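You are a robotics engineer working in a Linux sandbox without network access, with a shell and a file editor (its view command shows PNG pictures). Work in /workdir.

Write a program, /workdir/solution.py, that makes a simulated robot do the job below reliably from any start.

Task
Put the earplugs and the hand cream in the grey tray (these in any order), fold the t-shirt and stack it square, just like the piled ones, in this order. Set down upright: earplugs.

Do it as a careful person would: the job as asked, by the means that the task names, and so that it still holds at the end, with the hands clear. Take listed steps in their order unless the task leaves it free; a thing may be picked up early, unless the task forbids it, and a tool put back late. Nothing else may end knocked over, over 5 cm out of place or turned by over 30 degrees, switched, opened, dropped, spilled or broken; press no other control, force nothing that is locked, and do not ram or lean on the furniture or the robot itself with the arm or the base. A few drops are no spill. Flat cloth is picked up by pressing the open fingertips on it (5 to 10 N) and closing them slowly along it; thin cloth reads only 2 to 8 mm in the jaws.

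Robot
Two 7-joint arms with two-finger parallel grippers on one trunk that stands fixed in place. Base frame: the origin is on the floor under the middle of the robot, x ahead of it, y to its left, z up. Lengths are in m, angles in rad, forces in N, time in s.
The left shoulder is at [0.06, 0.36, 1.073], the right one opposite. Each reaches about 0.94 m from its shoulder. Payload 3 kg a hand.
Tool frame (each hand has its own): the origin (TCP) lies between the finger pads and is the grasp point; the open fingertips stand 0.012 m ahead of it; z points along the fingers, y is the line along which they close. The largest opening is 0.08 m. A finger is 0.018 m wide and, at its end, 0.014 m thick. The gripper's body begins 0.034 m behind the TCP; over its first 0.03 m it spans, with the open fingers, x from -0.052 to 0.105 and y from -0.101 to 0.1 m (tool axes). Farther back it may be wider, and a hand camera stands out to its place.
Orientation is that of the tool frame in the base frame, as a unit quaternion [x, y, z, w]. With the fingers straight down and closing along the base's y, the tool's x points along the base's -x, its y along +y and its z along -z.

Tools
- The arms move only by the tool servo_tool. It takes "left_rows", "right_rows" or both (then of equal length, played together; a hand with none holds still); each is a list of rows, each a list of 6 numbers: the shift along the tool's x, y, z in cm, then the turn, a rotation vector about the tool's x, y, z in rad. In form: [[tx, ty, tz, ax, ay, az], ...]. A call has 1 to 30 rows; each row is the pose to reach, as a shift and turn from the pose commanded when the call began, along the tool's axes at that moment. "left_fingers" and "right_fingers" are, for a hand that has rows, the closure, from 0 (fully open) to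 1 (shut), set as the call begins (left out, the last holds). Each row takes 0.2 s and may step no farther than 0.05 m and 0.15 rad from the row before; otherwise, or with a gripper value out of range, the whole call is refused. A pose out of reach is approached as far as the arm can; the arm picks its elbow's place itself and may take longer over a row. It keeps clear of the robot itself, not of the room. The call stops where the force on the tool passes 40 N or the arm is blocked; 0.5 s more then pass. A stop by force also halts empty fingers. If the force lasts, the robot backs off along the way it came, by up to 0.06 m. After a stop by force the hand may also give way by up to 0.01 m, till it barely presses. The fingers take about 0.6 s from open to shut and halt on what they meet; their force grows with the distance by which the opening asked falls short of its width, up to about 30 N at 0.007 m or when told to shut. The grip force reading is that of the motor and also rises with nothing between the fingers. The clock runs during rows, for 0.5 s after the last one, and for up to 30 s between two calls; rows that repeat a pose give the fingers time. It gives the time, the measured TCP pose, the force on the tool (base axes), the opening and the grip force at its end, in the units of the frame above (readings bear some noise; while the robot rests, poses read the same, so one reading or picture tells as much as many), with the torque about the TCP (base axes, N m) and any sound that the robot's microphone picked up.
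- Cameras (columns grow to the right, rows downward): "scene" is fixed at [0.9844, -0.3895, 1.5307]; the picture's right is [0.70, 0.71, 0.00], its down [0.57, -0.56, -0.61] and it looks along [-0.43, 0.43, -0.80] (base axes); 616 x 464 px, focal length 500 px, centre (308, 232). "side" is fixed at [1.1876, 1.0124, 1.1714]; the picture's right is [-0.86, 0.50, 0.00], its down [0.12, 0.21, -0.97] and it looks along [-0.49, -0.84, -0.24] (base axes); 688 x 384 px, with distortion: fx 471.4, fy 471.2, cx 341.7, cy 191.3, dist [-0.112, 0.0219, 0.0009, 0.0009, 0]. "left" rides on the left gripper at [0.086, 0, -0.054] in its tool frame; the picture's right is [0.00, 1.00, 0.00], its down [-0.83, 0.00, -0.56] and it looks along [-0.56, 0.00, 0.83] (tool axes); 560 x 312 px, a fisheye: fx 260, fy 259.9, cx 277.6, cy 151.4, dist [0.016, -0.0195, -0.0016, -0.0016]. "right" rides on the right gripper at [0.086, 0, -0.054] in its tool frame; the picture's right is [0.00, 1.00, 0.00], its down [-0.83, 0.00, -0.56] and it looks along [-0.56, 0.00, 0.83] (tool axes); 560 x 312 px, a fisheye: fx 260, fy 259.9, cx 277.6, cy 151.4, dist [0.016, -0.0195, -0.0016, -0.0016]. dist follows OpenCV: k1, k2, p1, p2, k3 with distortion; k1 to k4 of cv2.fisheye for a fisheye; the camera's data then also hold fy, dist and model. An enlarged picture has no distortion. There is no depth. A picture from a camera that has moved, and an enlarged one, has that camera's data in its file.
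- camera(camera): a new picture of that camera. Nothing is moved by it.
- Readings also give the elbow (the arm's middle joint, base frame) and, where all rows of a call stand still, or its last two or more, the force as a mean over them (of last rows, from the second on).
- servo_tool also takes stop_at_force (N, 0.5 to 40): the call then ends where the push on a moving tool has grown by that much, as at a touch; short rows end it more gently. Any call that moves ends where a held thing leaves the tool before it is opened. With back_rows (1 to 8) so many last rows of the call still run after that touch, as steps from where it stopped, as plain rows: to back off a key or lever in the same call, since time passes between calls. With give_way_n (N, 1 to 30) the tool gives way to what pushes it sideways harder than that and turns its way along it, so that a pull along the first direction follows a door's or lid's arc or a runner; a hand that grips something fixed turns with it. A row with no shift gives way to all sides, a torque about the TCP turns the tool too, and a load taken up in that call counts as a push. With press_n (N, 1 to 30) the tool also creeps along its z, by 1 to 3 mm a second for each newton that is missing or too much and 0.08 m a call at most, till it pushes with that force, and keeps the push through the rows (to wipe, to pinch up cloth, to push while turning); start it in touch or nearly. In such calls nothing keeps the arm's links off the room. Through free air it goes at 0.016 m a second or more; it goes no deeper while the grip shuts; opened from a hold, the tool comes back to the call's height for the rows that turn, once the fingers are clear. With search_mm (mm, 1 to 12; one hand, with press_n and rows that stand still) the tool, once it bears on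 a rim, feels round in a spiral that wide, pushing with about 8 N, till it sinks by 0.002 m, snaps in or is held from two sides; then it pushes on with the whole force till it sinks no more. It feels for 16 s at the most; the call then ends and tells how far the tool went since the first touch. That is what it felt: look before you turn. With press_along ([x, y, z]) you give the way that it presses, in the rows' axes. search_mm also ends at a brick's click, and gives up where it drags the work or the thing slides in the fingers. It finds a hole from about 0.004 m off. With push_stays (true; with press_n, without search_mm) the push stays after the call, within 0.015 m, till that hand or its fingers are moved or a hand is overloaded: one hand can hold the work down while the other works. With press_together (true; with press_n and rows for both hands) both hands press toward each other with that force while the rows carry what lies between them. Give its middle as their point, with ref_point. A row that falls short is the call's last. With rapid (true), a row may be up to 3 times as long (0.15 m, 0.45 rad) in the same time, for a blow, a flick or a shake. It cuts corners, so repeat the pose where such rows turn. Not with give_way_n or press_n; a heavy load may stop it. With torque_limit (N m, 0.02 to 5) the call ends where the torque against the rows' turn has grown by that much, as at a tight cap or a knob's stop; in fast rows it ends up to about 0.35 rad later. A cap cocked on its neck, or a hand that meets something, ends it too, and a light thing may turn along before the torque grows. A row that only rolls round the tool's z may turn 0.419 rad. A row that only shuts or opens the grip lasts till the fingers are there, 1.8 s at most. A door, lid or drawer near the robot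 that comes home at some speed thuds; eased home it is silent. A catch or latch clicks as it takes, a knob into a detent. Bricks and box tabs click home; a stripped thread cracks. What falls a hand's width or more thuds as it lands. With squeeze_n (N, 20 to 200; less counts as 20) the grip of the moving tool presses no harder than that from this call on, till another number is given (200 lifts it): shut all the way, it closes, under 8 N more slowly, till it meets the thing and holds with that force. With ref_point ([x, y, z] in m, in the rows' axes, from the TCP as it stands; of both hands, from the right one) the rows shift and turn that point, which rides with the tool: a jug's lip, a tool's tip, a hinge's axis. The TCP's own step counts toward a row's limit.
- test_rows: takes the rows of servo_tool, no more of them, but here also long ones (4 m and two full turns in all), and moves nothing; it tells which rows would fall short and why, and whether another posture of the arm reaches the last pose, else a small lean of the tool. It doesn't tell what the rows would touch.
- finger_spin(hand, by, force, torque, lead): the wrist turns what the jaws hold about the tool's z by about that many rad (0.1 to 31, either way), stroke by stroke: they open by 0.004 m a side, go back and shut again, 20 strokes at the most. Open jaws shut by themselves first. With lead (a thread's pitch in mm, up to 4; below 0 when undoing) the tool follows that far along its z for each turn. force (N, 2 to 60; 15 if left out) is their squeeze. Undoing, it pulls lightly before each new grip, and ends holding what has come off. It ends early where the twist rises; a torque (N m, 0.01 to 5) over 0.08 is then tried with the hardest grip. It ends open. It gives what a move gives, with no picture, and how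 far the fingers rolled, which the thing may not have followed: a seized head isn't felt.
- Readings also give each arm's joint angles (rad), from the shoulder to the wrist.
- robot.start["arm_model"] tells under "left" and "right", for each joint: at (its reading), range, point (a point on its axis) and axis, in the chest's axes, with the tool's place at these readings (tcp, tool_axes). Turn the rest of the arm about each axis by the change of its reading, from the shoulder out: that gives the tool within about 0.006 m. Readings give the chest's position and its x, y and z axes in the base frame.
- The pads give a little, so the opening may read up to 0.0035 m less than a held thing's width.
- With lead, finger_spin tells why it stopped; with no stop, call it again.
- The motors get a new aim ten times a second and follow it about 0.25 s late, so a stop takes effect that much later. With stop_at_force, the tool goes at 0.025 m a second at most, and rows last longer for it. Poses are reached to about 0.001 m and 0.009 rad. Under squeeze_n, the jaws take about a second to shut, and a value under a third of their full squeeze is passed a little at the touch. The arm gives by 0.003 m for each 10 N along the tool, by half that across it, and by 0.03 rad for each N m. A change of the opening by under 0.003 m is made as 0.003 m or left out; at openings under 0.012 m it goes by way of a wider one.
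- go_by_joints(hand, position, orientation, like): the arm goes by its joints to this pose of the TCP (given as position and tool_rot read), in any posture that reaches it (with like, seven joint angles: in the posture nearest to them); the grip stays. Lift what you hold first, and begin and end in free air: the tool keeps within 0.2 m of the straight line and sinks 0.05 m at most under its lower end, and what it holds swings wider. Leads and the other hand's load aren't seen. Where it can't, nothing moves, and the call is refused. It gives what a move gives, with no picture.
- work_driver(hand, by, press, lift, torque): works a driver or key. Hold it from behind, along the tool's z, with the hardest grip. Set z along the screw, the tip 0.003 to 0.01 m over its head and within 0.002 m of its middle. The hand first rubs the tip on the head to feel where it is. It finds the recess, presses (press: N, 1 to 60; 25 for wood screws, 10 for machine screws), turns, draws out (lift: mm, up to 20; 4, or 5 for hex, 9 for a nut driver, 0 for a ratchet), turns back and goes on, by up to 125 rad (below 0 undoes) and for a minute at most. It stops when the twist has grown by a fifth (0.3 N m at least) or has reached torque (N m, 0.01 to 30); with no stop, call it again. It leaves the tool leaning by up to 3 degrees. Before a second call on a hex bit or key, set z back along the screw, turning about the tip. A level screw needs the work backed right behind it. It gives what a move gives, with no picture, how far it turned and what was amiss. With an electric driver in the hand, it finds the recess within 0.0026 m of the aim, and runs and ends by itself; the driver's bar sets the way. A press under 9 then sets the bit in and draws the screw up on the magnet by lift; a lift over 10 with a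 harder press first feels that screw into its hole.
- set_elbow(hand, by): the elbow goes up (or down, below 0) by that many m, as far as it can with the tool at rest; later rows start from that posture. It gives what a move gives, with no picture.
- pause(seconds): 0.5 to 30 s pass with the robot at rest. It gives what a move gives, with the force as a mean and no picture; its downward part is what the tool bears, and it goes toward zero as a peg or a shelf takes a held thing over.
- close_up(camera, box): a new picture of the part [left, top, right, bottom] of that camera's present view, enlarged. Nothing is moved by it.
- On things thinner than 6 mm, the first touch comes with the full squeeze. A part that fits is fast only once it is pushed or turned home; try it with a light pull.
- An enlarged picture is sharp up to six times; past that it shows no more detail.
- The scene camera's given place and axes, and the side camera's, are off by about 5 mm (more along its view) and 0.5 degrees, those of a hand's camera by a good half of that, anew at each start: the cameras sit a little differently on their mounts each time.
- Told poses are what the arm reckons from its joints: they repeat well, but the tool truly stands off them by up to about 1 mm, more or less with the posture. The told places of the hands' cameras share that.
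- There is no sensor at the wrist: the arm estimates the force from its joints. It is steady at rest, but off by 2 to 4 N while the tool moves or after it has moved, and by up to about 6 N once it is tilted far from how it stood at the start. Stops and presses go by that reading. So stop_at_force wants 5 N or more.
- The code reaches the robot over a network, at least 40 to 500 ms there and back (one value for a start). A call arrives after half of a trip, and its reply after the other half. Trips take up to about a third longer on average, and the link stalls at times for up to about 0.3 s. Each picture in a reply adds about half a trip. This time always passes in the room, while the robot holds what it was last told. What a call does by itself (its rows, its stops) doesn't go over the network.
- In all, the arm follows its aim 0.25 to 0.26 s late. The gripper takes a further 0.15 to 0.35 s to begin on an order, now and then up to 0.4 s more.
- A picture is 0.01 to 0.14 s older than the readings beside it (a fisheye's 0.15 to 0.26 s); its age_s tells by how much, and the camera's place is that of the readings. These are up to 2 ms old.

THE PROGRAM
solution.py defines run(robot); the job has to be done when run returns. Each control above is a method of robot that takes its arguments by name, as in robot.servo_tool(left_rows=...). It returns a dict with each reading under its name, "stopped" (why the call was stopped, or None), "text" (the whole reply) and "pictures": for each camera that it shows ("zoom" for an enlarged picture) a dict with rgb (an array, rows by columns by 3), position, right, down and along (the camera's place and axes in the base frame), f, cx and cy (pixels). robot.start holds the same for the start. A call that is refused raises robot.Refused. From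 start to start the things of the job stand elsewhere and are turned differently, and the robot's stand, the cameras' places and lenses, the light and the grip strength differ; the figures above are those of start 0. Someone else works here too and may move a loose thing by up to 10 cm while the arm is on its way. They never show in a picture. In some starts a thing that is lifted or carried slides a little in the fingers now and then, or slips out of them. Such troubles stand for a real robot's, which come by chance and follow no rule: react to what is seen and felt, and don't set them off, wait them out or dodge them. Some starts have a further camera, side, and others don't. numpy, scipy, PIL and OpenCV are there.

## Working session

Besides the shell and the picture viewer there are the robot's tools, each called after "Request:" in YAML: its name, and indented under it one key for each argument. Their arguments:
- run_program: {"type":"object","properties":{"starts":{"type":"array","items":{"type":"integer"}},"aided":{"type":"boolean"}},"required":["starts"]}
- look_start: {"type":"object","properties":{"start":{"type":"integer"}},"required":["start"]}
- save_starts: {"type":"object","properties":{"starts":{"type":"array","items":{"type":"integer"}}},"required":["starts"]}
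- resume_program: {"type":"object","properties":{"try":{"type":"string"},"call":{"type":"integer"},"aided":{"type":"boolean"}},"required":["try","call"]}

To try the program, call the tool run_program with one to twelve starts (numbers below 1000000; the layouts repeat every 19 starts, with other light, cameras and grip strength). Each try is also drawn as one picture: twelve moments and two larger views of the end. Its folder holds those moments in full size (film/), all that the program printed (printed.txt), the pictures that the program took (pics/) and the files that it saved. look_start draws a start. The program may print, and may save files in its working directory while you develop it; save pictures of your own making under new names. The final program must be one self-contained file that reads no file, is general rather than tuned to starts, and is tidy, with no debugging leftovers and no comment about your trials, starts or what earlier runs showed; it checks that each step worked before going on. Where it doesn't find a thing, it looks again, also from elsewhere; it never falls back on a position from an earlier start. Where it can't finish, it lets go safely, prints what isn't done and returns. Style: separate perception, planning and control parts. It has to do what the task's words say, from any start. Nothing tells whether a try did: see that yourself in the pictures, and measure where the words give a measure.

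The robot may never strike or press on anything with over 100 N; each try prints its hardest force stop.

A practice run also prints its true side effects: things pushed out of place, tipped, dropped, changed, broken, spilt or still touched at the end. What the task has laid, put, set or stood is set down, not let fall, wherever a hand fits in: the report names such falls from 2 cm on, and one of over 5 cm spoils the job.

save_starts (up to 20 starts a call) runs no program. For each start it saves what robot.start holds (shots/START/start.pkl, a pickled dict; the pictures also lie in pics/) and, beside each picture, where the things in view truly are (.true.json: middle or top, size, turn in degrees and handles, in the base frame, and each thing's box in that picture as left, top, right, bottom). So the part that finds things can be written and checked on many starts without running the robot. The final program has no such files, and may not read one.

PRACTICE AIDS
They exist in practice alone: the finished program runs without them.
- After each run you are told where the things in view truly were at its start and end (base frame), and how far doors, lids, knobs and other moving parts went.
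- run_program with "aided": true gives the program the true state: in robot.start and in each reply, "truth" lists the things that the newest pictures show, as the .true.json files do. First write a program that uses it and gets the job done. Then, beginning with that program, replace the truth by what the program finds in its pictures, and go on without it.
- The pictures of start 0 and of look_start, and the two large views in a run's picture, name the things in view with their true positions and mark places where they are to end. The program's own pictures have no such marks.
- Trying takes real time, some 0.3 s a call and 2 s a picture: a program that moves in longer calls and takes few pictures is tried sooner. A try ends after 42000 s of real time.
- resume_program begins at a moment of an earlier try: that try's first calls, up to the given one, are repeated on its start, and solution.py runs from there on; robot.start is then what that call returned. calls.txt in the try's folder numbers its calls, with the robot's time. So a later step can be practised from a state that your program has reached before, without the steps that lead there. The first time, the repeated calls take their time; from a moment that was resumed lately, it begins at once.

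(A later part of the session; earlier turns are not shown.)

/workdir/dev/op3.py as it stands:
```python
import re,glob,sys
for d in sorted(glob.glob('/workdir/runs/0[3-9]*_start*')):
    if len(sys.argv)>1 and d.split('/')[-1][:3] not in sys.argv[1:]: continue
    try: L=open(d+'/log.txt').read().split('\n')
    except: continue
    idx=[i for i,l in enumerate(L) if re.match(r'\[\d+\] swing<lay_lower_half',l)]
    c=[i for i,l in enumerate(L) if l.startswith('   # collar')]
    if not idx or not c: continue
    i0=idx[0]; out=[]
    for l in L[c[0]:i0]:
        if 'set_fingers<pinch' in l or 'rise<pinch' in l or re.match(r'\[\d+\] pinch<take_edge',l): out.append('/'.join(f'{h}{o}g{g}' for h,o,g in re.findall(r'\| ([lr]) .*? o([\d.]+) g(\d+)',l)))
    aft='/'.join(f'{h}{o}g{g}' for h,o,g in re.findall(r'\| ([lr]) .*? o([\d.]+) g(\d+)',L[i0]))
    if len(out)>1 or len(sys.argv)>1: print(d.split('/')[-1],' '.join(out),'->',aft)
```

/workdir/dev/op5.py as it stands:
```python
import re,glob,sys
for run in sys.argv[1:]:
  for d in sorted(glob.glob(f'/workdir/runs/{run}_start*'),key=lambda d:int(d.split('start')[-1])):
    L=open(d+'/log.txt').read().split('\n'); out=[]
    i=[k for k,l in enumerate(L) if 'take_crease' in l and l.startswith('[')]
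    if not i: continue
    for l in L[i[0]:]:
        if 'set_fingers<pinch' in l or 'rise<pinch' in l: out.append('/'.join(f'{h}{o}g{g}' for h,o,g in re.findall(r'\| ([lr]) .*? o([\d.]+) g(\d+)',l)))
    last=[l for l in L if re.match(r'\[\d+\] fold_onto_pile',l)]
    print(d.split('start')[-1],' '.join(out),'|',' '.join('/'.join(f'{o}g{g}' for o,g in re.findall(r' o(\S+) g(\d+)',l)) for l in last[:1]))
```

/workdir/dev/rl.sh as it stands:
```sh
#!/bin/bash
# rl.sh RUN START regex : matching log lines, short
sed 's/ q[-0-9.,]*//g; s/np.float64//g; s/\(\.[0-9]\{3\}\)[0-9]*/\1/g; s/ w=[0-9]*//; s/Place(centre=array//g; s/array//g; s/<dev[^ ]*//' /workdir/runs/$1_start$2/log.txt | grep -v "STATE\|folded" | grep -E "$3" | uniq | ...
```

Request:
run_program:
  starts: [170,171,172,173,174,175,176,177,178,179,180,184]
  aided: true

```text
start 170: the program ran to its end; ended at 432 s after 200 calls; force stops 0; side effects: none; picture: runs/069_start170/film.png
truly, at the start (base frame, m): earplugs middle [0.61, 0.075, 0.763], turned -83.0 degrees; grey tray top [0.771, 0.18, 0.744], turned -99.0 degrees; hand cream middle [0.618, -0.027, 0.755], turned 0.0 degrees; work t-shirt middle [0.79, -0.291, 0.757], its own corners (two of the hem, then the upper outer ends) [[0.758, -0.438, 0.742], [0.78, -0.432, 0.741], [0.596, -0.231, 0.741], [0.687, -0.324, 0.746]], the middle of its top edge [0.854, -0.038, 0.746], 32% lying open; grey tray middle [0.771, 0.18, 0.752], turned -99.0 degrees
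truly, at the end (base frame, m): earplugs middle [0.812, 0.17, 0.767], turned -108.0 degrees; grey tray top [0.77, 0.174, 0.744], turned -99.0 degrees; hand cream middle [0.753, 0.175, 0.759], turned 6.0 degrees; work t-shirt middle [0.747, -0.713, 0.791], its own corners (two of the hem, then the upper outer ends) [[0.898, -0.719, 0.781], [0.898, -0.762, 0.78], [0.778, -0.659, 0.789], [0.788, -0.76, 0.781]], the middle of its top edge [0.92, -0.717, 0.781], 28% lying open; grey tray middle [0.77, 0.174, 0.752], turned -99.0 degrees; folded work t-shirt middle [0.773, -0.711, 0.769], turned -92.0 degrees; folded work t-shirt middle [0.779, -0.722, 0.749], turned -95.0 degrees
An attempt to move the earplugs failed: it is no longer where it was.

start 171: the program ran to its end; ended at 456 s after 204 calls; force stops 0; side effects: none; picture: runs/069_start171/film.png
truly, at the start (base frame, m): earplugs middle [0.654, -0.022, 0.763], turned -98.0 degrees; grey tray top [0.703, 0.239, 0.744], turned -80.0 degrees; hand cream middle [0.748, 0.084, 0.755], turned -23.0 degrees; work t-shirt middle [0.79, -0.241, 0.757], its own corners (two of the hem, then the upper outer ends) [[0.758, -0.388, 0.742], [0.78, -0.382, 0.741], [0.596, -0.181, 0.741], [0.687, -0.274, 0.746]], the middle of its top edge [0.854, 0.012, 0.746], 32% lying open; grey tray middle [0.703, 0.239, 0.752], turned -80.0 degrees
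truly, at the end (base frame, m): earplugs middle [0.746, 0.24, 0.767], turned -44.0 degrees; grey tray top [0.702, 0.234, 0.744], turned -80.0 degrees; hand cream middle [0.682, 0.229, 0.759], turned -27.0 degrees; work t-shirt middle [0.77, -0.647, 0.792], its own corners (two of the hem, then the upper outer ends) [[0.928, -0.626, 0.781], [0.908, -0.704, 0.781], [0.803, -0.594, 0.801], [0.831, -0.688, 0.78]], the middle of its top edge [0.938, -0.691, 0.781], 28% lying open; grey tray middle [0.702, 0.234, 0.752], turned -80.0 degrees; folded work t-shirt middle [0.78, -0.637, 0.769], turned -96.0 degrees; folded work t-shirt middle [0.784, -0.65, 0.749], turned -99.0 degrees

start 172: the program ran to its end; ended at 386 s after 179 calls; force stops 0; side effects: none; picture: runs/069_start172/film.png
truly, at the start (base frame, m): earplugs middle [0.695, 0.133, 0.763], turned 73.0 degrees; grey tray top [0.749, 0.291, 0.744], turned -111.0 degrees; hand cream middle [0.826, 0.143, 0.755], turned -92.0 degrees; work t-shirt middle [0.79, -0.191, 0.757], its own corners (two of the hem, then the upper outer ends) [[0.758, -0.338, 0.742], [0.78, -0.332, 0.741], [0.596, -0.131, 0.741], [0.687, -0.224, 0.746]], the middle of its top edge [0.854, 0.062, 0.746], 32% lying open; grey tray middle [0.749, 0.291, 0.752], turned -111.0 degrees
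truly, at the end (base frame, m): earplugs middle [0.785, 0.268, 0.767], turned 66.0 degrees; grey tray top [0.747, 0.286, 0.744], turned -111.0 degrees; hand cream middle [0.727, 0.288, 0.759], turned -128.0 degrees; work t-shirt middle [0.835, -0.589, 0.793], its own corners (two of the hem, then the upper outer ends) [[0.973, -0.583, 0.781], [0.989, -0.631, 0.78], [0.892, -0.54, 0.788], [0.859, -0.644, 0.78]], the middle of its top edge [1.004, -0.577, 0.781], 26% lying open; grey tray middle [0.747, 0.286, 0.752], turned -111.0 degrees; folded work t-shirt middle [0.854, -0.585, 0.769], turned -90.0 degrees

start 173: the program ran to its end; ended at 430 s after 184 calls; force stops 0; side effects: none; picture: runs/069_start173/film.png
truly, at the start (base frame, m): earplugs middle [0.732, 0.127, 0.763], turned -65.0 degrees; grey tray top [0.722, 0.231, 0.744], turned -95.0 degrees; hand cream middle [0.617, -0.009, 0.755], turned -104.0 degrees; work t-shirt middle [0.79, -0.241, 0.757], its own corners (two of the hem, then the upper outer ends) [[0.758, -0.388, 0.742], [0.78, -0.382, 0.741], [0.596, -0.181, 0.741], [0.687, -0.274, 0.746]], the middle of its top edge [0.854, 0.012, 0.746], 32% lying open; grey tray middle [0.722, 0.231, 0.752], turned -95.0 degrees
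truly, at the end (base frame, m): earplugs middle [0.762, 0.214, 0.767], turned 5.0 degrees; grey tray top [0.72, 0.227, 0.744], turned -96.0 degrees; hand cream middle [0.703, 0.229, 0.759], turned -109.0 degrees; work t-shirt middle [0.788, -0.664, 0.791], its own corners (two of the hem, then the upper outer ends) [[0.952, -0.651, 0.781], [0.931, -0.723, 0.781], [0.817, -0.621, 0.789], [0.835, -0.71, 0.78]], the middle of its top edge [0.956, -0.676, 0.787], 27% lying open; grey tray middle [0.72, 0.227, 0.752], turned -96.0 degrees; folded work t-shirt middle [0.797, -0.657, 0.769], turned -92.0 degrees; folded work t-shirt middle [0.803, -0.668, 0.749], turned -94.0 degrees

start 174: the program ran to its end; ended at 424 s after 187 calls; force stops 0; side effects: none; picture: runs/069_start174/film.png
truly, at the start (base frame, m): earplugs middle [0.603, -0.047, 0.763], turned -114.0 degrees; grey tray top [0.799, 0.187, 0.744], turned -117.0 degrees; hand cream middle [0.71, 0.01, 0.755], turned 18.0 degrees; work t-shirt middle [0.79, -0.291, 0.757], its own corners (two of the hem, then the upper outer ends) [[0.758, -0.438, 0.742], [0.78, -0.432, 0.741], [0.596, -0.231, 0.741], [0.687, -0.324, 0.746]], the middle of its top edge [0.854, -0.038, 0.746], 32% lying open; grey tray middle [0.799, 0.187, 0.752], turned -117.0 degrees
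truly, at the end (base frame, m): earplugs middle [0.819, 0.157, 0.767], turned -111.0 degrees; grey tray top [0.785, 0.188, 0.744], turned -116.0 degrees; hand cream middle [0.769, 0.194, 0.759], turned -23.0 degrees; work t-shirt middle [0.816, -0.712, 0.791], its own corners (two of the hem, then the upper outer ends) [[0.959, -0.682, 0.781], [0.98, -0.753, 0.781], [0.868, -0.656, 0.789], [0.855, -0.768, 0.78]], the middle of its top edge [0.99, -0.692, 0.781], 27% lying open; grey tray middle [0.785, 0.188, 0.752], turned -116.0 degrees; folded work t-shirt middle [0.829, -0.709, 0.769], turned -86.0 degrees

start 175: the program ran to its end; ended at 453 s after 190 calls; force stops 1, the hardest at 40 N; side effects: none; picture: runs/069_start175/film.png
truly, at the start (base frame, m): earplugs middle [0.665, 0.151, 0.763], turned -108.0 degrees; grey tray top [0.677, 0.341, 0.744], turned -81.0 degrees; hand cream middle [0.786, 0.206, 0.755], turned -165.0 degrees; work t-shirt middle [0.79, -0.141, 0.757], its own corners (two of the hem, then the upper outer ends) [[0.758, -0.288, 0.742], [0.78, -0.282, 0.741], [0.596, -0.081, 0.741], [0.687, -0.174, 0.746]], the middle of its top edge [0.854, 0.112, 0.746], 32% lying open; grey tray middle [0.677, 0.341, 0.752], turned -81.0 degrees
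truly, at the end (base frame, m): earplugs middle [0.718, 0.343, 0.767], turned -114.0 degrees; grey tray top [0.676, 0.337, 0.744], turned -81.0 degrees; hand cream middle [0.658, 0.334, 0.759], turned -171.0 degrees; work t-shirt middle [0.804, -0.591, 0.79], its own corners (two of the hem, then the upper outer ends) [[0.959, -0.571, 0.781], [0.951, -0.621, 0.781], [0.862, -0.535, 0.79], [0.851, -0.658, 0.78]], the middle of its top edge [0.979, -0.585, 0.781], 27% lying open; grey tray middle [0.676, 0.337, 0.752], turned -81.0 degrees; folded work t-shirt middle [0.82, -0.586, 0.769], turned -90.0 degrees; folded work t-shirt middle [0.827, -0.594, 0.749], turned -93.0 degrees
An attempt to slide the pile failed: a move was stopped: stopped in row 3 (right hand): the force on the tool passed its limit at 40 N (the readings are from after the stop); the commanded pose is now the measured one.

start 176: the program ran to its end; ended at 426 s after 183 calls; force stops 0; side effects: none; picture: runs/069_start176/film.png
truly, at the start (base frame, m): earplugs middle [0.615, 0.191, 0.763], turned -97.0 degrees; grey tray top [0.741, 0.364, 0.744], turned -64.0 degrees; hand cream middle [0.7, 0.216, 0.755], turned -97.0 degrees; work t-shirt middle [0.79, -0.141, 0.757], its own corners (two of the hem, then the upper outer ends) [[0.758, -0.288, 0.742], [0.78, -0.282, 0.741], [0.596, -0.081, 0.741], [0.687, -0.174, 0.746]], the middle of its top edge [0.854, 0.112, 0.746], 32% lying open; grey tray middle [0.741, 0.364, 0.752], turned -64.0 degrees
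truly, at the end (base frame, m): earplugs middle [0.777, 0.377, 0.767], turned -101.0 degrees; grey tray top [0.741, 0.359, 0.744], turned -64.0 degrees; hand cream middle [0.722, 0.351, 0.759], turned -131.0 degrees; work t-shirt middle [0.791, -0.585, 0.791], its own corners (two of the hem, then the upper outer ends) [[0.943, -0.596, 0.781], [0.939, -0.651, 0.781], [0.845, -0.549, 0.789], [0.797, -0.642, 0.78]], the middle of its top edge [0.964, -0.609, 0.781], 27% lying open; grey tray middle [0.741, 0.359, 0.752], turned -64.0 degrees; folded work t-shirt middle [0.809, -0.585, 0.769], turned -102.0 degrees; folded work t-shirt middle [0.811, -0.59, 0.749], turned -105.0 degrees

start 177: the program ran to its end; ended at 442 s after 184 calls; force stops 0; side effects: none; picture: runs/069_start177/film.png
truly, at the start (base frame, m): earplugs middle [0.629, -0.076, 0.763], turned 23.0 degrees; grey tray top [0.709, 0.187, 0.744], turned -104.0 degrees; hand cream middle [0.687, 0.001, 0.755], turned 177.0 degrees; work t-shirt middle [0.79, -0.291, 0.757], its own corners (two of the hem, then the upper outer ends) [[0.758, -0.438, 0.742], [0.78, -0.432, 0.741], [0.596, -0.231, 0.741], [0.687, -0.324, 0.746]], the middle of its top edge [0.854, -0.038, 0.746], 32% lying open; grey tray middle [0.709, 0.187, 0.752], turned -104.0 degrees
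truly, at the end (base frame, m): earplugs middle [0.743, 0.174, 0.767], turned 24.0 degrees; grey tray top [0.705, 0.183, 0.744], turned -104.0 degrees; hand cream middle [0.684, 0.185, 0.759], turned 149.0 degrees; work t-shirt middle [0.794, -0.725, 0.791], its own corners (two of the hem, then the upper outer ends) [[0.932, -0.701, 0.781], [0.951, -0.747, 0.781], [0.826, -0.67, 0.789], [0.826, -0.773, 0.788]], the middle of its top edge [0.975, -0.719, 0.781], 28% lying open; grey tray middle [0.705, 0.183, 0.752], turned -104.0 degrees; folded work t-shirt middle [0.816, -0.718, 0.769], turned -90.0 degrees; folded work t-shirt middle [0.822, -0.727, 0.749], turned -93.0 degrees

start 178: the program ran to its end; ended at 454 s after 215 calls; force stops 0; side effects: none; picture: runs/069_start178/film.png
truly, at the start (base frame, m): earplugs middle [0.607, 0.073, 0.763], turned 159.0 degrees; grey tray top [0.708, 0.238, 0.744], turned -92.0 degrees; hand cream middle [0.619, -0.01, 0.755], turned -116.0 degrees; work t-shirt middle [0.79, -0.241, 0.757], its own corners (two of the hem, then the upper outer ends) [[0.758, -0.388, 0.742], [0.78, -0.382, 0.741], [0.596, -0.181, 0.741], [0.687, -0.274, 0.746]], the middle of its top edge [0.854, 0.012, 0.746], 32% lying open; grey tray middle [0.708, 0.238, 0.752], turned -92.0 degrees
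truly, at the end (base frame, m): earplugs middle [0.747, 0.233, 0.767], turned 157.0 degrees; grey tray top [0.706, 0.233, 0.744], turned -92.0 degrees; hand cream middle [0.687, 0.232, 0.759], turned -119.0 degrees; work t-shirt middle [0.78, -0.672, 0.791], its own corners (two of the hem, then the upper outer ends) [[0.898, -0.637, 0.781], [0.933, -0.692, 0.781], [0.804, -0.609, 0.789], [0.844, -0.687, 0.781]], the middle of its top edge [0.959, -0.653, 0.781], 29% lying open; grey tray middle [0.706, 0.233, 0.752], turned -92.0 degrees; folded work t-shirt middle [0.793, -0.666, 0.769], turned -79.0 degrees; folded work t-shirt middle [0.798, -0.663, 0.749], turned -82.0 degrees

start 179: the program ran to its end; ended at 481 s after 191 calls; force stops 0; side effects: none; picture: runs/069_start179/film.png
truly, at the start (base frame, m): earplugs middle [0.728, 0.065, 0.763], turned 14.0 degrees; grey tray top [0.764, 0.245, 0.744], turned -97.0 degrees; hand cream middle [0.634, 0.041, 0.755], turned 178.0 degrees; work t-shirt middle [0.79, -0.241, 0.757], its own corners (two of the hem, then the upper outer ends) [[0.758, -0.388, 0.742], [0.78, -0.382, 0.741], [0.596, -0.181, 0.741], [0.687, -0.274, 0.746]], the middle of its top edge [0.854, 0.012, 0.746], 32% lying open; grey tray middle [0.764, 0.245, 0.752], turned -97.0 degrees
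truly, at the end (base frame, m): earplugs middle [0.804, 0.233, 0.767], turned 51.0 degrees; grey tray top [0.763, 0.24, 0.744], turned -96.0 degrees; hand cream middle [0.742, 0.24, 0.759], turned -158.0 degrees; work t-shirt middle [0.802, -0.683, 0.792], its own corners (two of the hem, then the upper outer ends) [[0.953, -0.676, 0.781], [0.964, -0.74, 0.781], [0.834, -0.628, 0.798], [0.851, -0.724, 0.78]], the middle of its top edge [0.971, -0.667, 0.781], 27% lying open; grey tray middle [0.763, 0.24, 0.752], turned -96.0 degrees; folded work t-shirt middle [0.819, -0.677, 0.769], turned -86.0 degrees; folded work t-shirt middle [0.825, -0.682, 0.749], turned -89.0 degrees

start 180: the program ran to its end; ended at 423 s after 187 calls; force stops 0; side effects: none; picture: runs/069_start180/film.png
truly, at the start (base frame, m): earplugs middle [0.639, -0.041, 0.763], turned 42.0 degrees; grey tray top [0.81, 0.223, 0.744], turned -118.0 degrees; hand cream middle [0.771, 0.092, 0.755], turned -168.0 degrees; work t-shirt middle [0.79, -0.291, 0.757], its own corners (two of the hem, then the upper outer ends) [[0.758, -0.438, 0.742], [0.78, -0.432, 0.741], [0.596, -0.231, 0.741], [0.687, -0.324, 0.746]], the middle of its top edge [0.854, -0.038, 0.746], 32% lying open; grey tray middle [0.81, 0.223, 0.752], turned -118.0 degrees
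truly, at the end (base frame, m): earplugs middle [0.839, 0.194, 0.767], turned 43.0 degrees; grey tray top [0.805, 0.216, 0.744], turned -118.0 degrees; hand cream middle [0.786, 0.221, 0.759], turned -167.0 degrees; work t-shirt middle [0.803, -0.727, 0.791], its own corners (two of the hem, then the upper outer ends) [[0.954, -0.695, 0.781], [0.962, -0.776, 0.781], [0.851, -0.666, 0.789], [0.852, -0.772, 0.787]], the middle of its top edge [0.976, -0.715, 0.781], 28% lying open; grey tray middle [0.805, 0.216, 0.752], turned -118.0 degrees; folded work t-shirt middle [0.826, -0.719, 0.769], turned -85.0 degrees

start 184: the program ran to its end; ended at 404 s after 185 calls; force stops 0; side effects: none; picture: runs/069_start184/film.png
truly, at the start (base frame, m): earplugs middle [0.586, 0.101, 0.763], turned -82.0 degrees; grey tray top [0.814, 0.237, 0.744], turned -72.0 degrees; hand cream middle [0.797, 0.098, 0.755], turned 12.0 degrees; work t-shirt middle [0.79, -0.241, 0.757], its own corners (two of the hem, then the upper outer ends) [[0.758, -0.388, 0.742], [0.78, -0.382, 0.741], [0.596, -0.181, 0.741], [0.687, -0.274, 0.746]], the middle of its top edge [0.854, 0.012, 0.746], 32% lying open; grey tray middle [0.814, 0.237, 0.752], turned -72.0 degrees
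truly, at the end (base frame, m): earplugs middle [0.851, 0.247, 0.767], turned -78.0 degrees; grey tray top [0.813, 0.233, 0.744], turned -72.0 degrees; hand cream middle [0.796, 0.227, 0.759], turned 15.0 degrees; work t-shirt middle [0.791, -0.671, 0.791], its own corners (two of the hem, then the upper outer ends) [[0.934, -0.693, 0.781], [0.931, -0.751, 0.78], [0.837, -0.666, 0.797], [0.807, -0.731, 0.784]], the middle of its top edge [0.964, -0.703, 0.781], 28% lying open; grey tray middle [0.813, 0.233, 0.752], turned -72.0 degrees; folded work t-shirt middle [0.807, -0.671, 0.769], turned -104.0 degrees; folded work t-shirt middle [0.809, -0.675, 0.749], turned -107.0 degrees
```

```bash
cd /workdir; python3 dev/cor.py 069; python3 dev/op3.py 069; python3 dev/sz.py 069; python3 dev/pv.py 069 170,171,172,173,174,175,176,177,178,179,180,184 "lies_square,0.80" 0; dev/rl.sh 069 175 "fetch_pile|drag<|let_go" | tail -22
```

```text
170 LT  13.1, 14.4 RT  14.1,-13.2 LB -16.5, 13.2 RB -17.5,-14.0 neck 14.7,-0.1 h 4.1 | hem 0.5,0.589 w 47 p-n 18.7 | 
171 LT  15.5, 13.1 RT  14.7,-15.8 LB -12.4, 12.1 RB -17.5,-13.9 neck 16.3,-3.7 h 4.8 | hem 0.594 w 48 p-n 18.7 | 
172 LT  13.1, 14.3 RT  14.1,-13.6 LB -17.9,  9.7 RB -16.8,-13.5 neck 15.0,+0.8 h 5.2 | hem 0.596 w 47 p-n 18.7 | 
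173 LT  14.9, 13.9 RT  13.8,-15.1 LB -14.8, 11.5 RB -16.1,-14.1 neck 16.0,-1.3 h 4.6 | hem 0.562 w 43 p-n 18.8 | 
174 LT  14.6, 13.8 RT  14.3,-14.0 LB -16.1, 12.0 RB -17.0,-13.4 neck 16.2,+0.6 h 4.4 | hem 0.583 w 49 p-n 19.4 | 
175 LT  14.5, 13.3 RT  14.6,-14.4 LB -16.9, 11.8 RB -17.9,-13.4 neck 15.9,+0.1 h 4.0 | hem 0.593 w 49 p-n 19.2 | 
176 LT  13.6, 14.1 RT  15.2,-13.3 LB -17.0, 10.9 RB -16.9,-14.1 neck 15.7,+0.9 h 4.0 | hem 0.552 w 48 p-n 19.2 | 
177 LT  13.4, 14.3 RT  14.2,-14.7 LB -16.6, 11.1 RB -17.3,-12.8 neck 15.9,-0.1 h 4.8 | hem 0.591 w 46 p-n 19.2 | 
178 LT  14.4, 15.2 RT  15.2,-15.0 LB -15.0, 12.3 RB -16.6,-14.4 neck 16.5,-1.9 h 4.3 | hem 0.633,0.605,0.588 w 48 p-n 18.8 | 
179 LT  13.8, 14.0 RT  13.6,-14.7 LB -17.8, 10.2 RB -17.1,-12.5 neck 15.2,-0.1 h 4.2 | hem 0.578 w 48 p-n 18.9 | 
180 LT  13.9, 13.5 RT  12.8,-15.2 LB -17.3, 11.4 RB -18.2,-13.2 neck 15.0,-0.9 h 4.0 | hem 0.581 w 48 p-n 19.0 | 
184 LT  14.6, 13.9 RT  15.0,-13.9 LB -18.3, 12.5 RB -17.2,-13.0 neck 16.0,+0.7 h 3.8 | hem 0.595 w 46 p-n 19.3 | 
av LT  14.1, 14.0 RT  14.3,-14.4 LB -16.4, 11.6 RB -17.2,-13.5 neck 15.7,-0.4 h 4.3
sd LT   0.7,  0.5 RT   0.7,  0.8 LB   1.6,  0.9 RB   0.5,  0.6 neck  0.6,+1.3 h 0.4
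069_start170 l4.1g7/r4.9g26 -> l4.1g6/r4.6g26
069_start171 l3.6g44/r2.7g17 r7.3g5 -> l3.6g44/r3.2g43
069_start172 l3.8g25/r4.9g8 -> l3.6g25/r4.3g6
069_start173 l4.1g9/r4.1g12 -> l3.8g8/r3.6g10
069_start174 l3.8g32/r4.2g12 -> l3.8g32/r3.8g12
069_start175 l3.6g39/r4.5g11 -> l3.6g39/r4.2g9
069_start176 l3.7g38/r4.0g13 -> l3.7g38/r3.4g11
069_start177 l4.3g9/r4.5g28 -> l4.0g9/r4.3g28
069_start178 l3.6g37/r2.3g37 r2.9g37 r3.4g37 -> l3.4g37/r3.4g37
069_start179 l4.0g9/r3.7g45 -> l3.7g9/r3.5g44
069_start180 l4.3g21/r6.2g6 -> l4.1g21/r4.8g21
069_start184 l4.0g8/r4.6g22 -> l4.0g8/r4.2g22
170 half: print-tips 20.6 20.6 fold-print 14.6 15.4 tipx 53.4 | final top 16.3 bottom -17.9 -18.1 LEN 34.4  left 13.8 right -15.2 WID 29.0
171 half: print-tips 20.6 20.6 fold-print 15.8 15.8 tipx 52.4 | final top 18.0 bottom -17.2 -17.8 LEN 35.9  left 13.4 right -16.1 WID 29.5
172 half: print-tips 20.8 20.4 fold-print 15.0 15.4 tipx 53.0 | final top 16.9 bottom -17.6 -17.9 LEN 34.8  left 13.6 right -15.5 WID 29.1
173 half: print-tips 20.5 20.5 fold-print 15.1 14.7 tipx 53.8 | final top 17.7 bottom -17.2 -17.7 LEN 35.4  left 13.3 right -15.4 WID 28.7
174 half: print-tips 21.2 20.8 fold-print 15.2 15.6 tipx 52.8 | final top 17.6 bottom -17.2 -17.6 LEN 35.2  left 14.0 right -15.0 WID 29.0
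175 half: print-tips 21.2 20.6 fold-print 15.2 16.0 tipx 52.3 | final top 17.4 bottom -17.7 -17.9 LEN 35.3  left 13.7 right -15.0 WID 28.7
176 half: print-tips 21.1 20.9 fold-print 15.3 15.3 tipx 52.9 | final top 17.9 bottom -16.9 -17.4 LEN 35.3  left 13.7 right -15.1 WID 28.8
177 half: print-tips 21.3 20.9 fold-print 15.3 15.7 tipx 52.4 | final top 17.8 bottom -17.2 -17.8 LEN 35.6  left 13.5 right -15.2 WID 28.7
178 half: print-tips 20.0 19.4 fold-print 16.6 16.2 tipx 52.1 | final top 18.5 bottom -16.9 -17.4 LEN 36.0  left 14.8 right -15.1 WID 29.9
179 half: print-tips 20.9 20.7 fold-print 14.7 15.5 tipx 52.9 | final top 17.3 bottom -18.1 -17.5 LEN 35.4  left 13.9 right -15.2 WID 29.1
180 half: print-tips 21.1 20.7 fold-print 15.1 15.9 tipx 52.6 | final top 17.0 bottom -18.1 -17.9 LEN 35.1  left 13.6 right -15.3 WID 28.9
184 half: print-tips 21.1 20.7 fold-print 15.1 15.7 tipx 53.2 | final top 18.0 bottom -18.2 -17.5 LEN 36.2  left 13.8 right -15.1 WID 28.9
av half: print-tips 20.9 20.6 fold-print 15.2 15.6 tipx 52.8 | final top 17.5 bottom -17.5 -17.7 LEN 35.4  left 13.7 right -15.3 WID 29.0
sd half: print-tips 0.4 0.4 fold-print 0.5 0.4 tipx 0.5 | final top 0.6 bottom 0.5 0.2 LEN 0.5  left 0.4 right 0.3 WID 0.4
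[116] drag<fetch_pile<stack_shirt 25 t=262.1 | r 0.728,-0.647,0.790 F-5,-1,2 o19.8 g0 STOP stopped in row 3 (right hand): the force on the tool passed its limit at 40 N (the readin
[117] let_go<attempt<__exit__ 1 t=263.1 | l 0.560,0.215,1.100 F-1,-0,-1 o79.5 g0 | r 0.728,-0.647,0.790 F-4,-1,2 o19.8 g0
[118] let_go<attempt<__exit__ 1 t=264.6 | l 0.560,0.215,1.100 F-1,-0,-1 o79.5 g0 | r 0.729,-0.646,0.789 F-3,-1,2 o45.0 g0
[119] let_go<attempt<__exit__ 3 t=266.2 | l 0.561,0.215,1.099 F-0,0,0 o79.5 g0 | r 0.728,-0.646,0.898 F-3,-0,0 o45.0 g0
[120] search<see_pile<fetch_pile 6 t=268.3 | r 0.640,-0.583,1.160 F-1,-1,0 o79.8 g0
[121] search<see_pile<fetch_pile right t=None
[122] drag<fetch_pile<stack_shirt 9 t=271.6 | r 0.733,-0.636,0.798 F-2,1,1 o19.8 g0
[123] touch_down<drag<fetch_pile 3 t=273.1 | r 0.733,-0.636,0.792 F-2,1,1 o19.8 g0
[124] touch_down<drag<fetch_pile 3 t=274.6 | r 0.733,-0.636,0.790 F-2,-0,3 o19.8 g0
[125] touch_down<drag<fetch_pile 3 t=276.1 | r 0.733,-0.636,0.789 F-3,-0,5 o19.8 g0
[126] drag<fetch_pile<stack_shirt 25 t=282.1 | r 0.566,-0.389,0.788 F-3,-6,10 o19.5 g0
[127] rise<drag<fetch_pile 2 t=283.4 | r 0.566,-0.387,0.864 F-2,2,-1 o19.8 g0
[128] search<see_pile<fetch_pile 7 t=285.6 | r 0.500,-0.430,1.161 F-2,0,-0 o80.1 g0
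[129] search<see_pile<fetch_pile right t=None
[130] drag<fetch_pile<stack_shirt 10 t=289.2 | r 0.636,-0.514,0.799 F-2,-1,-0 o19.5 g0
[131] touch_down<drag<fetch_pile 3 t=290.6 | r 0.636,-0.513,0.794 F-2,-1,1 o19.5 g0
[132] touch_down<drag<fetch_pile 3 t=292.1 | r 0.637,-0.513,0.789 F-2,0,2 o19.5 g0
[133] touch_down<drag<fetch_pile 3 t=293.6 | r 0.636,-0.513,0.789 F-4,1,4 o19.5 g0
[134] drag<fetch_pile<stack_shirt 3 t=295.2 | r 0.617,-0.510,0.788 F2,1,9 o19.5 g0
[135] rise<drag<fetch_pile 2 t=296.7 | r 0.616,-0.510,0.864 F-2,1,-0 o19.5 g0
[136] search<see_pile<fetch_pile 7 t=299.7 | r 0.501,-0.428,1.160 F-1,0,1 o80.1 g0
[138] search<see_pile<fetch_pile right t=None
```

View /workdir/v/o.png

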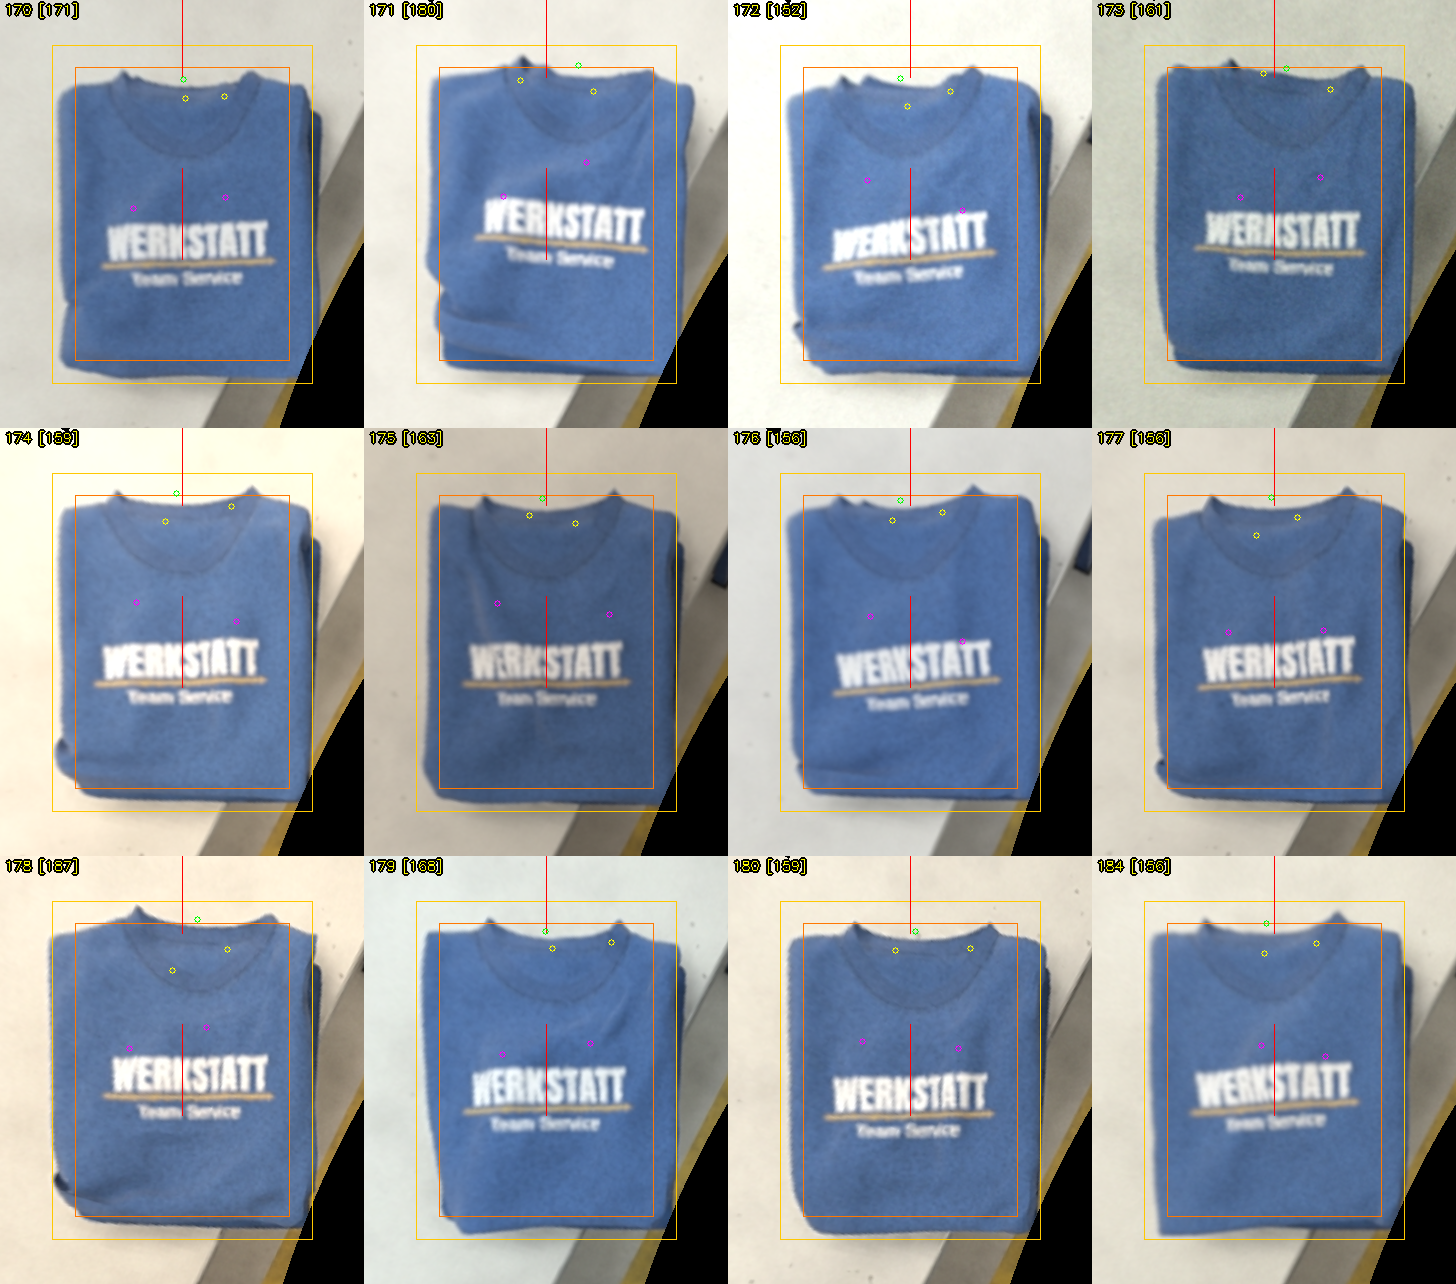

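```bash
cd /workdir && python3 dev/op5.py 069; for s in 171 178 173; do dev/rl.sh 069 $s "# half|set_fingers<pinch|^\[[0-9]*\] fold_onto" | tail -10 | head -9; done; X=0.48,0.96 Y=-0.28,0.36 R=0.0016 C=4 G=1.1 python3 dev/views.py 069 170,171,172,173,174,175,176,177,178,179,180,184 see_half 0
```

```text
170 l8.1g20 r7.2g14 | 6.7g15/6.7g12
171 l6.4g20 r4.3g44 r4.3g44 r7.3g20 | 4.6g44/6.9g18
172 l7.4g21 r6.8g8 | 5.9g17/6.3g7
173 l4.1g34 r4.1g11 r6.7g15 | 3.4g34/6.5g14
174 l4.9g32 r7.3g17 | 4.6g32/6.6g14
175 l6.6g19 r6.9g21 | 4.5g39/6.3g19
176 l5.3g24 r7.1g18 | 4.3g38/6.5g15
177 l7.3g25 r7.5g14 | 6.0g22/7.0g12
178 l3.6g37 r4.7g37 r6.5g22 | 3.4g37/6.0g22
179 l4.6g12 r4.2g11 r6.6g18 | 4.0g10/6.2g16
180 l7.2g7 r5.3g21 r7.7g12 | 4.3g21/7.4g11
184 l6.5g9 r7.8g14 | 4.8g23/6.7g12
   # half ([0.525, 0.043]), angle=(0.141)) ([0.73 , 0.035]), angle=0.0) -2.172 [((-0.180), (0.153)), ((-0.172), (0.163))]
[147] set_fingers<pinch<pinch 1 t=312.5 | l 0.865,0.166,0.758 F0,1,9 o6.4 g20
[153] set_fingers<pinch<pinch 1 t=322.9 | r 0.624,0.183,0.759 F-2,-2,9 o4.3 g44
[159] set_fingers<pinch<pinch 1 t=332.9 | r 0.624,0.183,0.759 F-1,-1,10 o4.3 g44
[165] set_fingers<pinch<pinch 1 t=346.4 | r 0.622,0.183,0.760 F-2,-1,9 o7.3 g20
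[166] fold_onto_pile<stack_shirt 22 t=351.7 | l 0.628,0.004,1.379 F2,1,1 o4.6 g44 | r 0.613,-0.241,1.377 F-2,1,-0 o6.9 g18
[167] fold_onto_pile<stack_shirt 13 t=355.0 | l 0.472,-0.359,1.338 F2,0,1 o4.5 g44 | r 0.588,-0.576,1.337 F-2,1,1 o6.9 g17
[168] fold_onto_pile<stack_shirt 12 t=358.9 | l 0.702,-0.225,1.054 F2,0,1 o4.5 g44 | r 0.809,-0.447,1.042 F-1,1,0 o6.9 g17
[169] fold_onto_pile<stack_shirt 12 t=362.0 | l 0.463,-0.356,0.818 F1,-0,1 o4.5 g44 | r 0.590,-0.570,0.819 F1,1,1 o6.9 g17
[108] set_fingers<pinch<pinch 1 t=206.8 | r 0.715,-0.188,0.755 F-0,-1,10 o3.4 g37
   # half ([0.522, 0.031]), angle=(1.822)) ([0.718, 0.018]), angle=-2.385) -3.733 [((-0.180), (0.158)), ((-0.173), (0.173))]
[160] set_fingers<pinch<pinch 1 t=311.0 | l 0.861,0.146,0.758 F0,0,9 o3.6 g37
[166] set_fingers<pinch<pinch 1 t=321.3 | r 0.624,0.168,0.759 F-1,-1,9 o4.7 g37
[172] set_fingers<pinch<pinch 1 t=331.9 | r 0.624,0.169,0.759 F-2,-1,10 o6.5 g22
[173] fold_onto_pile<stack_shirt 22 t=337.0 | l 0.631,0.002,1.381 F0,1,-2 o3.4 g37 | r 0.612,-0.240,1.376 F-1,3,-2 o6.0 g22
[174] fold_onto_pile<stack_shirt 13 t=340.3 | l 0.474,-0.356,1.337 F2,-0,-1 o3.4 g37 | r 0.580,-0.575,1.337 F-2,3,-1 o6.0 g20
[175] fold_onto_pile<stack_shirt 12 t=343.3 | l 0.713,-0.233,1.053 F-1,1,1 o3.4 g37 | r 0.808,-0.454,1.041 F-1,2,2 o6.0 g21
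[176] fold_onto_pile<stack_shirt 12 t=346.4 | l 0.468,-0.353,0.818 F1,1,0 o3.4 g37 | r 0.586,-0.567,0.817 F-0,1,0 o5.5 g37
[93] set_fingers<pinch<pinch 1 t=205.2 | l 0.714,0.183,0.754 F-3,-0,9 o4.1 g9 | r 0.715,-0.177,0.754 F-2,-1,9 o4.1 g12
   # half ([0.539, 0.05 ]), angle=(-0.295)) ([0.743, 0.047]), angle=0.0) -0.927 [((-0.175), (0.148)), ((-0.177), (0.148))]
[134] set_fingers<pinch<pinch 1 t=287.3 | l 0.871,0.180,0.758 F-1,1,9 o4.1 g34
[140] set_fingers<pinch<pinch 1 t=301.2 | r 0.625,0.193,0.758 F-2,-0,9 o4.1 g11
[146] set_fingers<pinch<pinch 1 t=314.6 | r 0.626,0.193,0.759 F-2,1,9 o6.7 g15
[147] fold_onto_pile<stack_shirt 22 t=319.9 | l 0.632,0.008,1.381 F-1,0,-4 o3.4 g34 | r 0.608,-0.240,1.378 F-3,1,1 o6.5 g14
[148] fold_onto_pile<stack_shirt 13 t=323.2 | l 0.473,-0.361,1.338 F-3,-2,-1 o3.4 g34 | r 0.589,-0.582,1.338 F-3,3,1 o6.5 g14
[149] fold_onto_pile<stack_shirt 12 t=326.6 | l 0.705,-0.229,1.052 F-2,0,-2 o3.4 g34 | r 0.814,-0.456,1.041 F-3,-1,0 o6.5 g14
[150] fold_onto_pile<stack_shirt 12 t=329.8 | l 0.464,-0.358,0.817 F-1,-1,-0 o3.4 g34 | r 0.591,-0.574,0.818 F0,2,2 o6.5 g14
```

View /workdir/v/o.png

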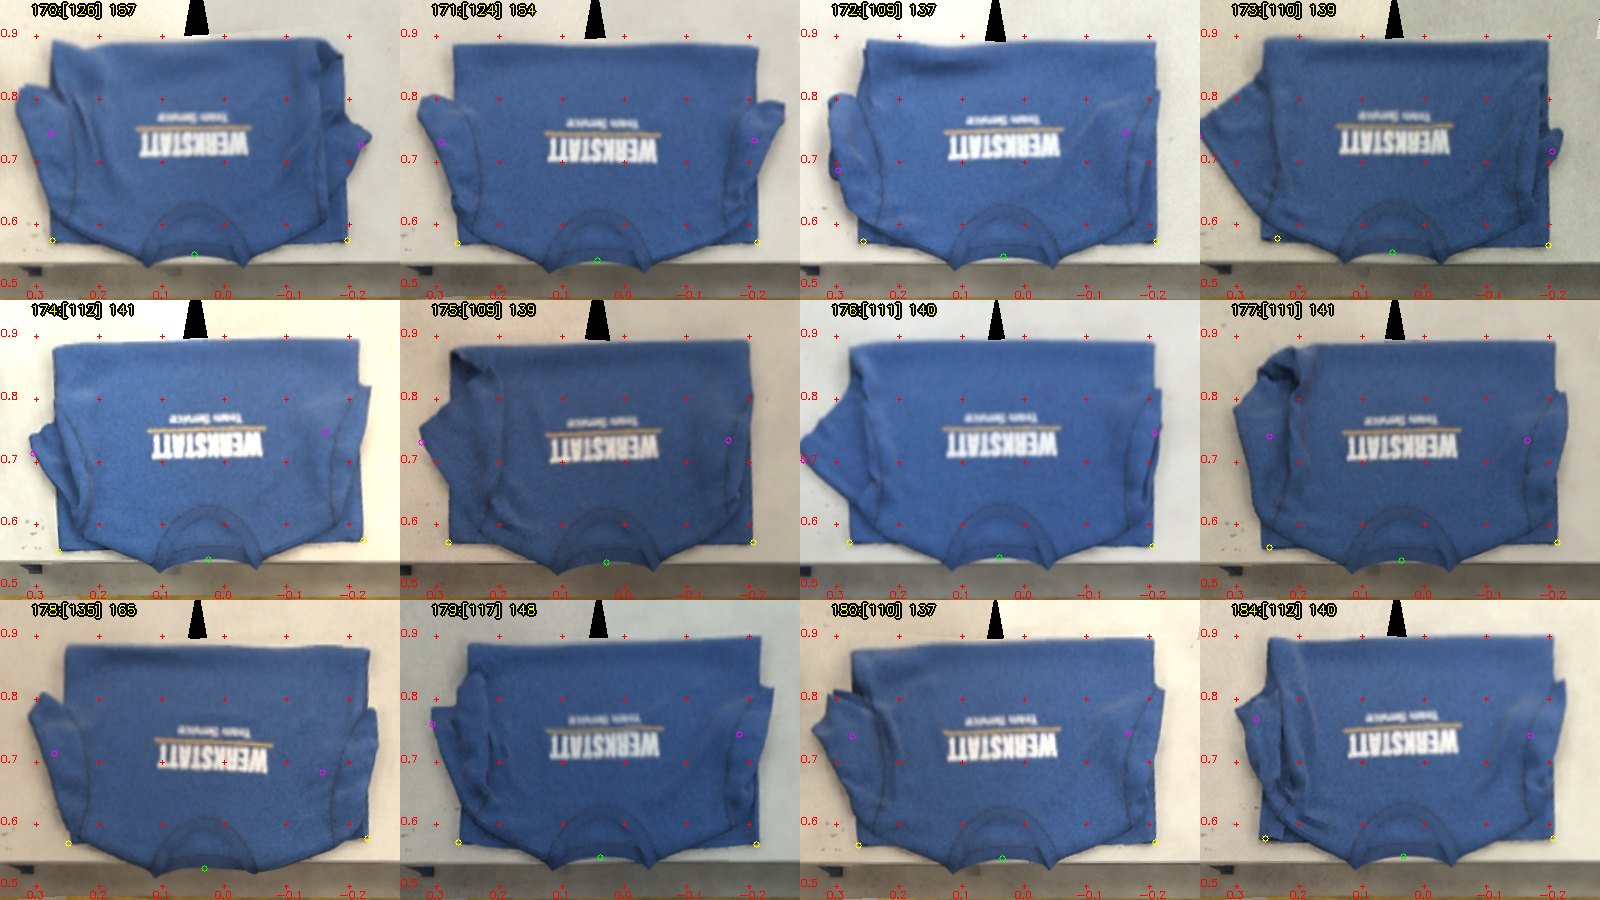

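```bash
cd /workdir && grep -E "^\[11[0-7]\]" runs/069_start175/log.txt | cut -c1-200; grep -l "STOP stopped in row .*force on the tool passed" runs/0*/log.txt | tr '\n' ' '; grep -h "force on the tool passed" runs/0[3-6]*/log.txt | grep "^\[" | cut -c1-130
```

```text
[110] see_shirt<see_half<stack_shirt right t=None w=43062
[111] search<see_pile<fetch_pile 10 t=253.5 w=43064 | r 0.640,-0.582,1.160 F-2,0,-0 o79.8 g0 q-0.1,0.2,-0.3,1.6,0.1,1.4,-0.4
[112] search<see_pile<fetch_pile right t=None w=43065
[113] drag<fetch_pile<stack_shirt 9 t=257.7 w=43067 | r 0.738,-0.632,0.797 F-2,-0,2 o19.8 g0 q-0.3,0.9,-0.1,1.4,0.1,0.8,-0.8
[114] touch_down<drag<fetch_pile 3 t=259.2 w=43068 | r 0.738,-0.632,0.793 F-1,-0,-0 o19.8 g0 q-0.3,0.9,-0.1,1.4,0.1,0.8,-0.8
[115] touch_down<drag<fetch_pile 3 t=260.7 w=43069 | r 0.738,-0.632,0.789 F-3,-0,5 o19.8 g0 q-0.3,0.9,-0.1,1.4,0.1,0.8,-0.8
[116] drag<fetch_pile<stack_shirt 25 t=262.1 w=43071 | r 0.728,-0.647,0.790 F-5,-1,2 o19.8 g0 q-0.3,0.9,-0.1,1.4,0.1,0.8,-0.9 STOP stopped in row 3 (right hand): the force on the tool passed its limit
[117] let_go<attempt<__exit__ 1 t=263.1 w=43073 | l 0.560,0.215,1.100 F-1,-0,-1 o79.5 g0 q0.1,-0.1,0.2,2.1,0.0,1.1,0.3 | r 0.728,-0.647,0.790 F-4,-1,2 o19.8 g0 q-0.3,0.9,-0.1,1.4,0.1,0.8,-0.9
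runs/010_start4/log.txt runs/011_start3/log.txt runs/022_start10/log.txt runs/022_start6/log.txt runs/023_start0/log.txt runs/024_start6/log.txt runs/035_start17/log.txt runs/035_start5/log.txt runs/036_start5/log.txt runs/044_start63/log.txt runs/044_start64/log.txt runs/059_start165/log.txt runs/069_start175/log.txt [37] dev<<module><_run_code 8 t=57.5 w=73334 | r 0.577,-0.737,0.770 F1,0,0 o80.0 g0 STOP stopped in row 8 (right hand): the force 
[37] dev<<module><_run_code 8 t=53.3 w=73329 | r 0.544,-0.690,0.768 F-2,2,1 o79.8 g0 STOP stopped in row 5 (right hand): the force
[83] dev<<module><_run_code 5 t=110.1 w=73653 | r 0.565,-0.700,0.758 F-1,0,-0 o79.9 g0 STOP stopped in row 3 (right hand): the for
[11] touch_down<survey<dev 3 t=13.9 w=82262 | l 0.572,0.460,0.752 F1,-2,0 o19.8 g0 q-0.0,0.6,-0.1,2.3,0.2,0.3,-0.3 STOP stopped in
[142] push<return_pile<put_back 22 t=268.9 w=86974 | r 0.587,-0.663,0.759 F-0,1,1 o80.1 g0 q-1.0,0.8,0.5,2.0,-0.6,0.5,-0.0 STOP st
[22] dev<<module><_run_code 1 t=219.1 w=35998 | l 0.681,0.178,0.755 F1,2,4 o4.4 g5 q-0.1,0.8,0.4,1.8,-0.5,0.6,-0.9 | r 0.704,-0.18
[116] drag<fetch_pile<stack_shirt 25 t=262.1 w=43071 | r 0.728,-0.647,0.790 F-5,-1,2 o19.8 g0 q-0.3,0.9,-0.1,1.4,0.1,0.8,-0.9 STOP
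```

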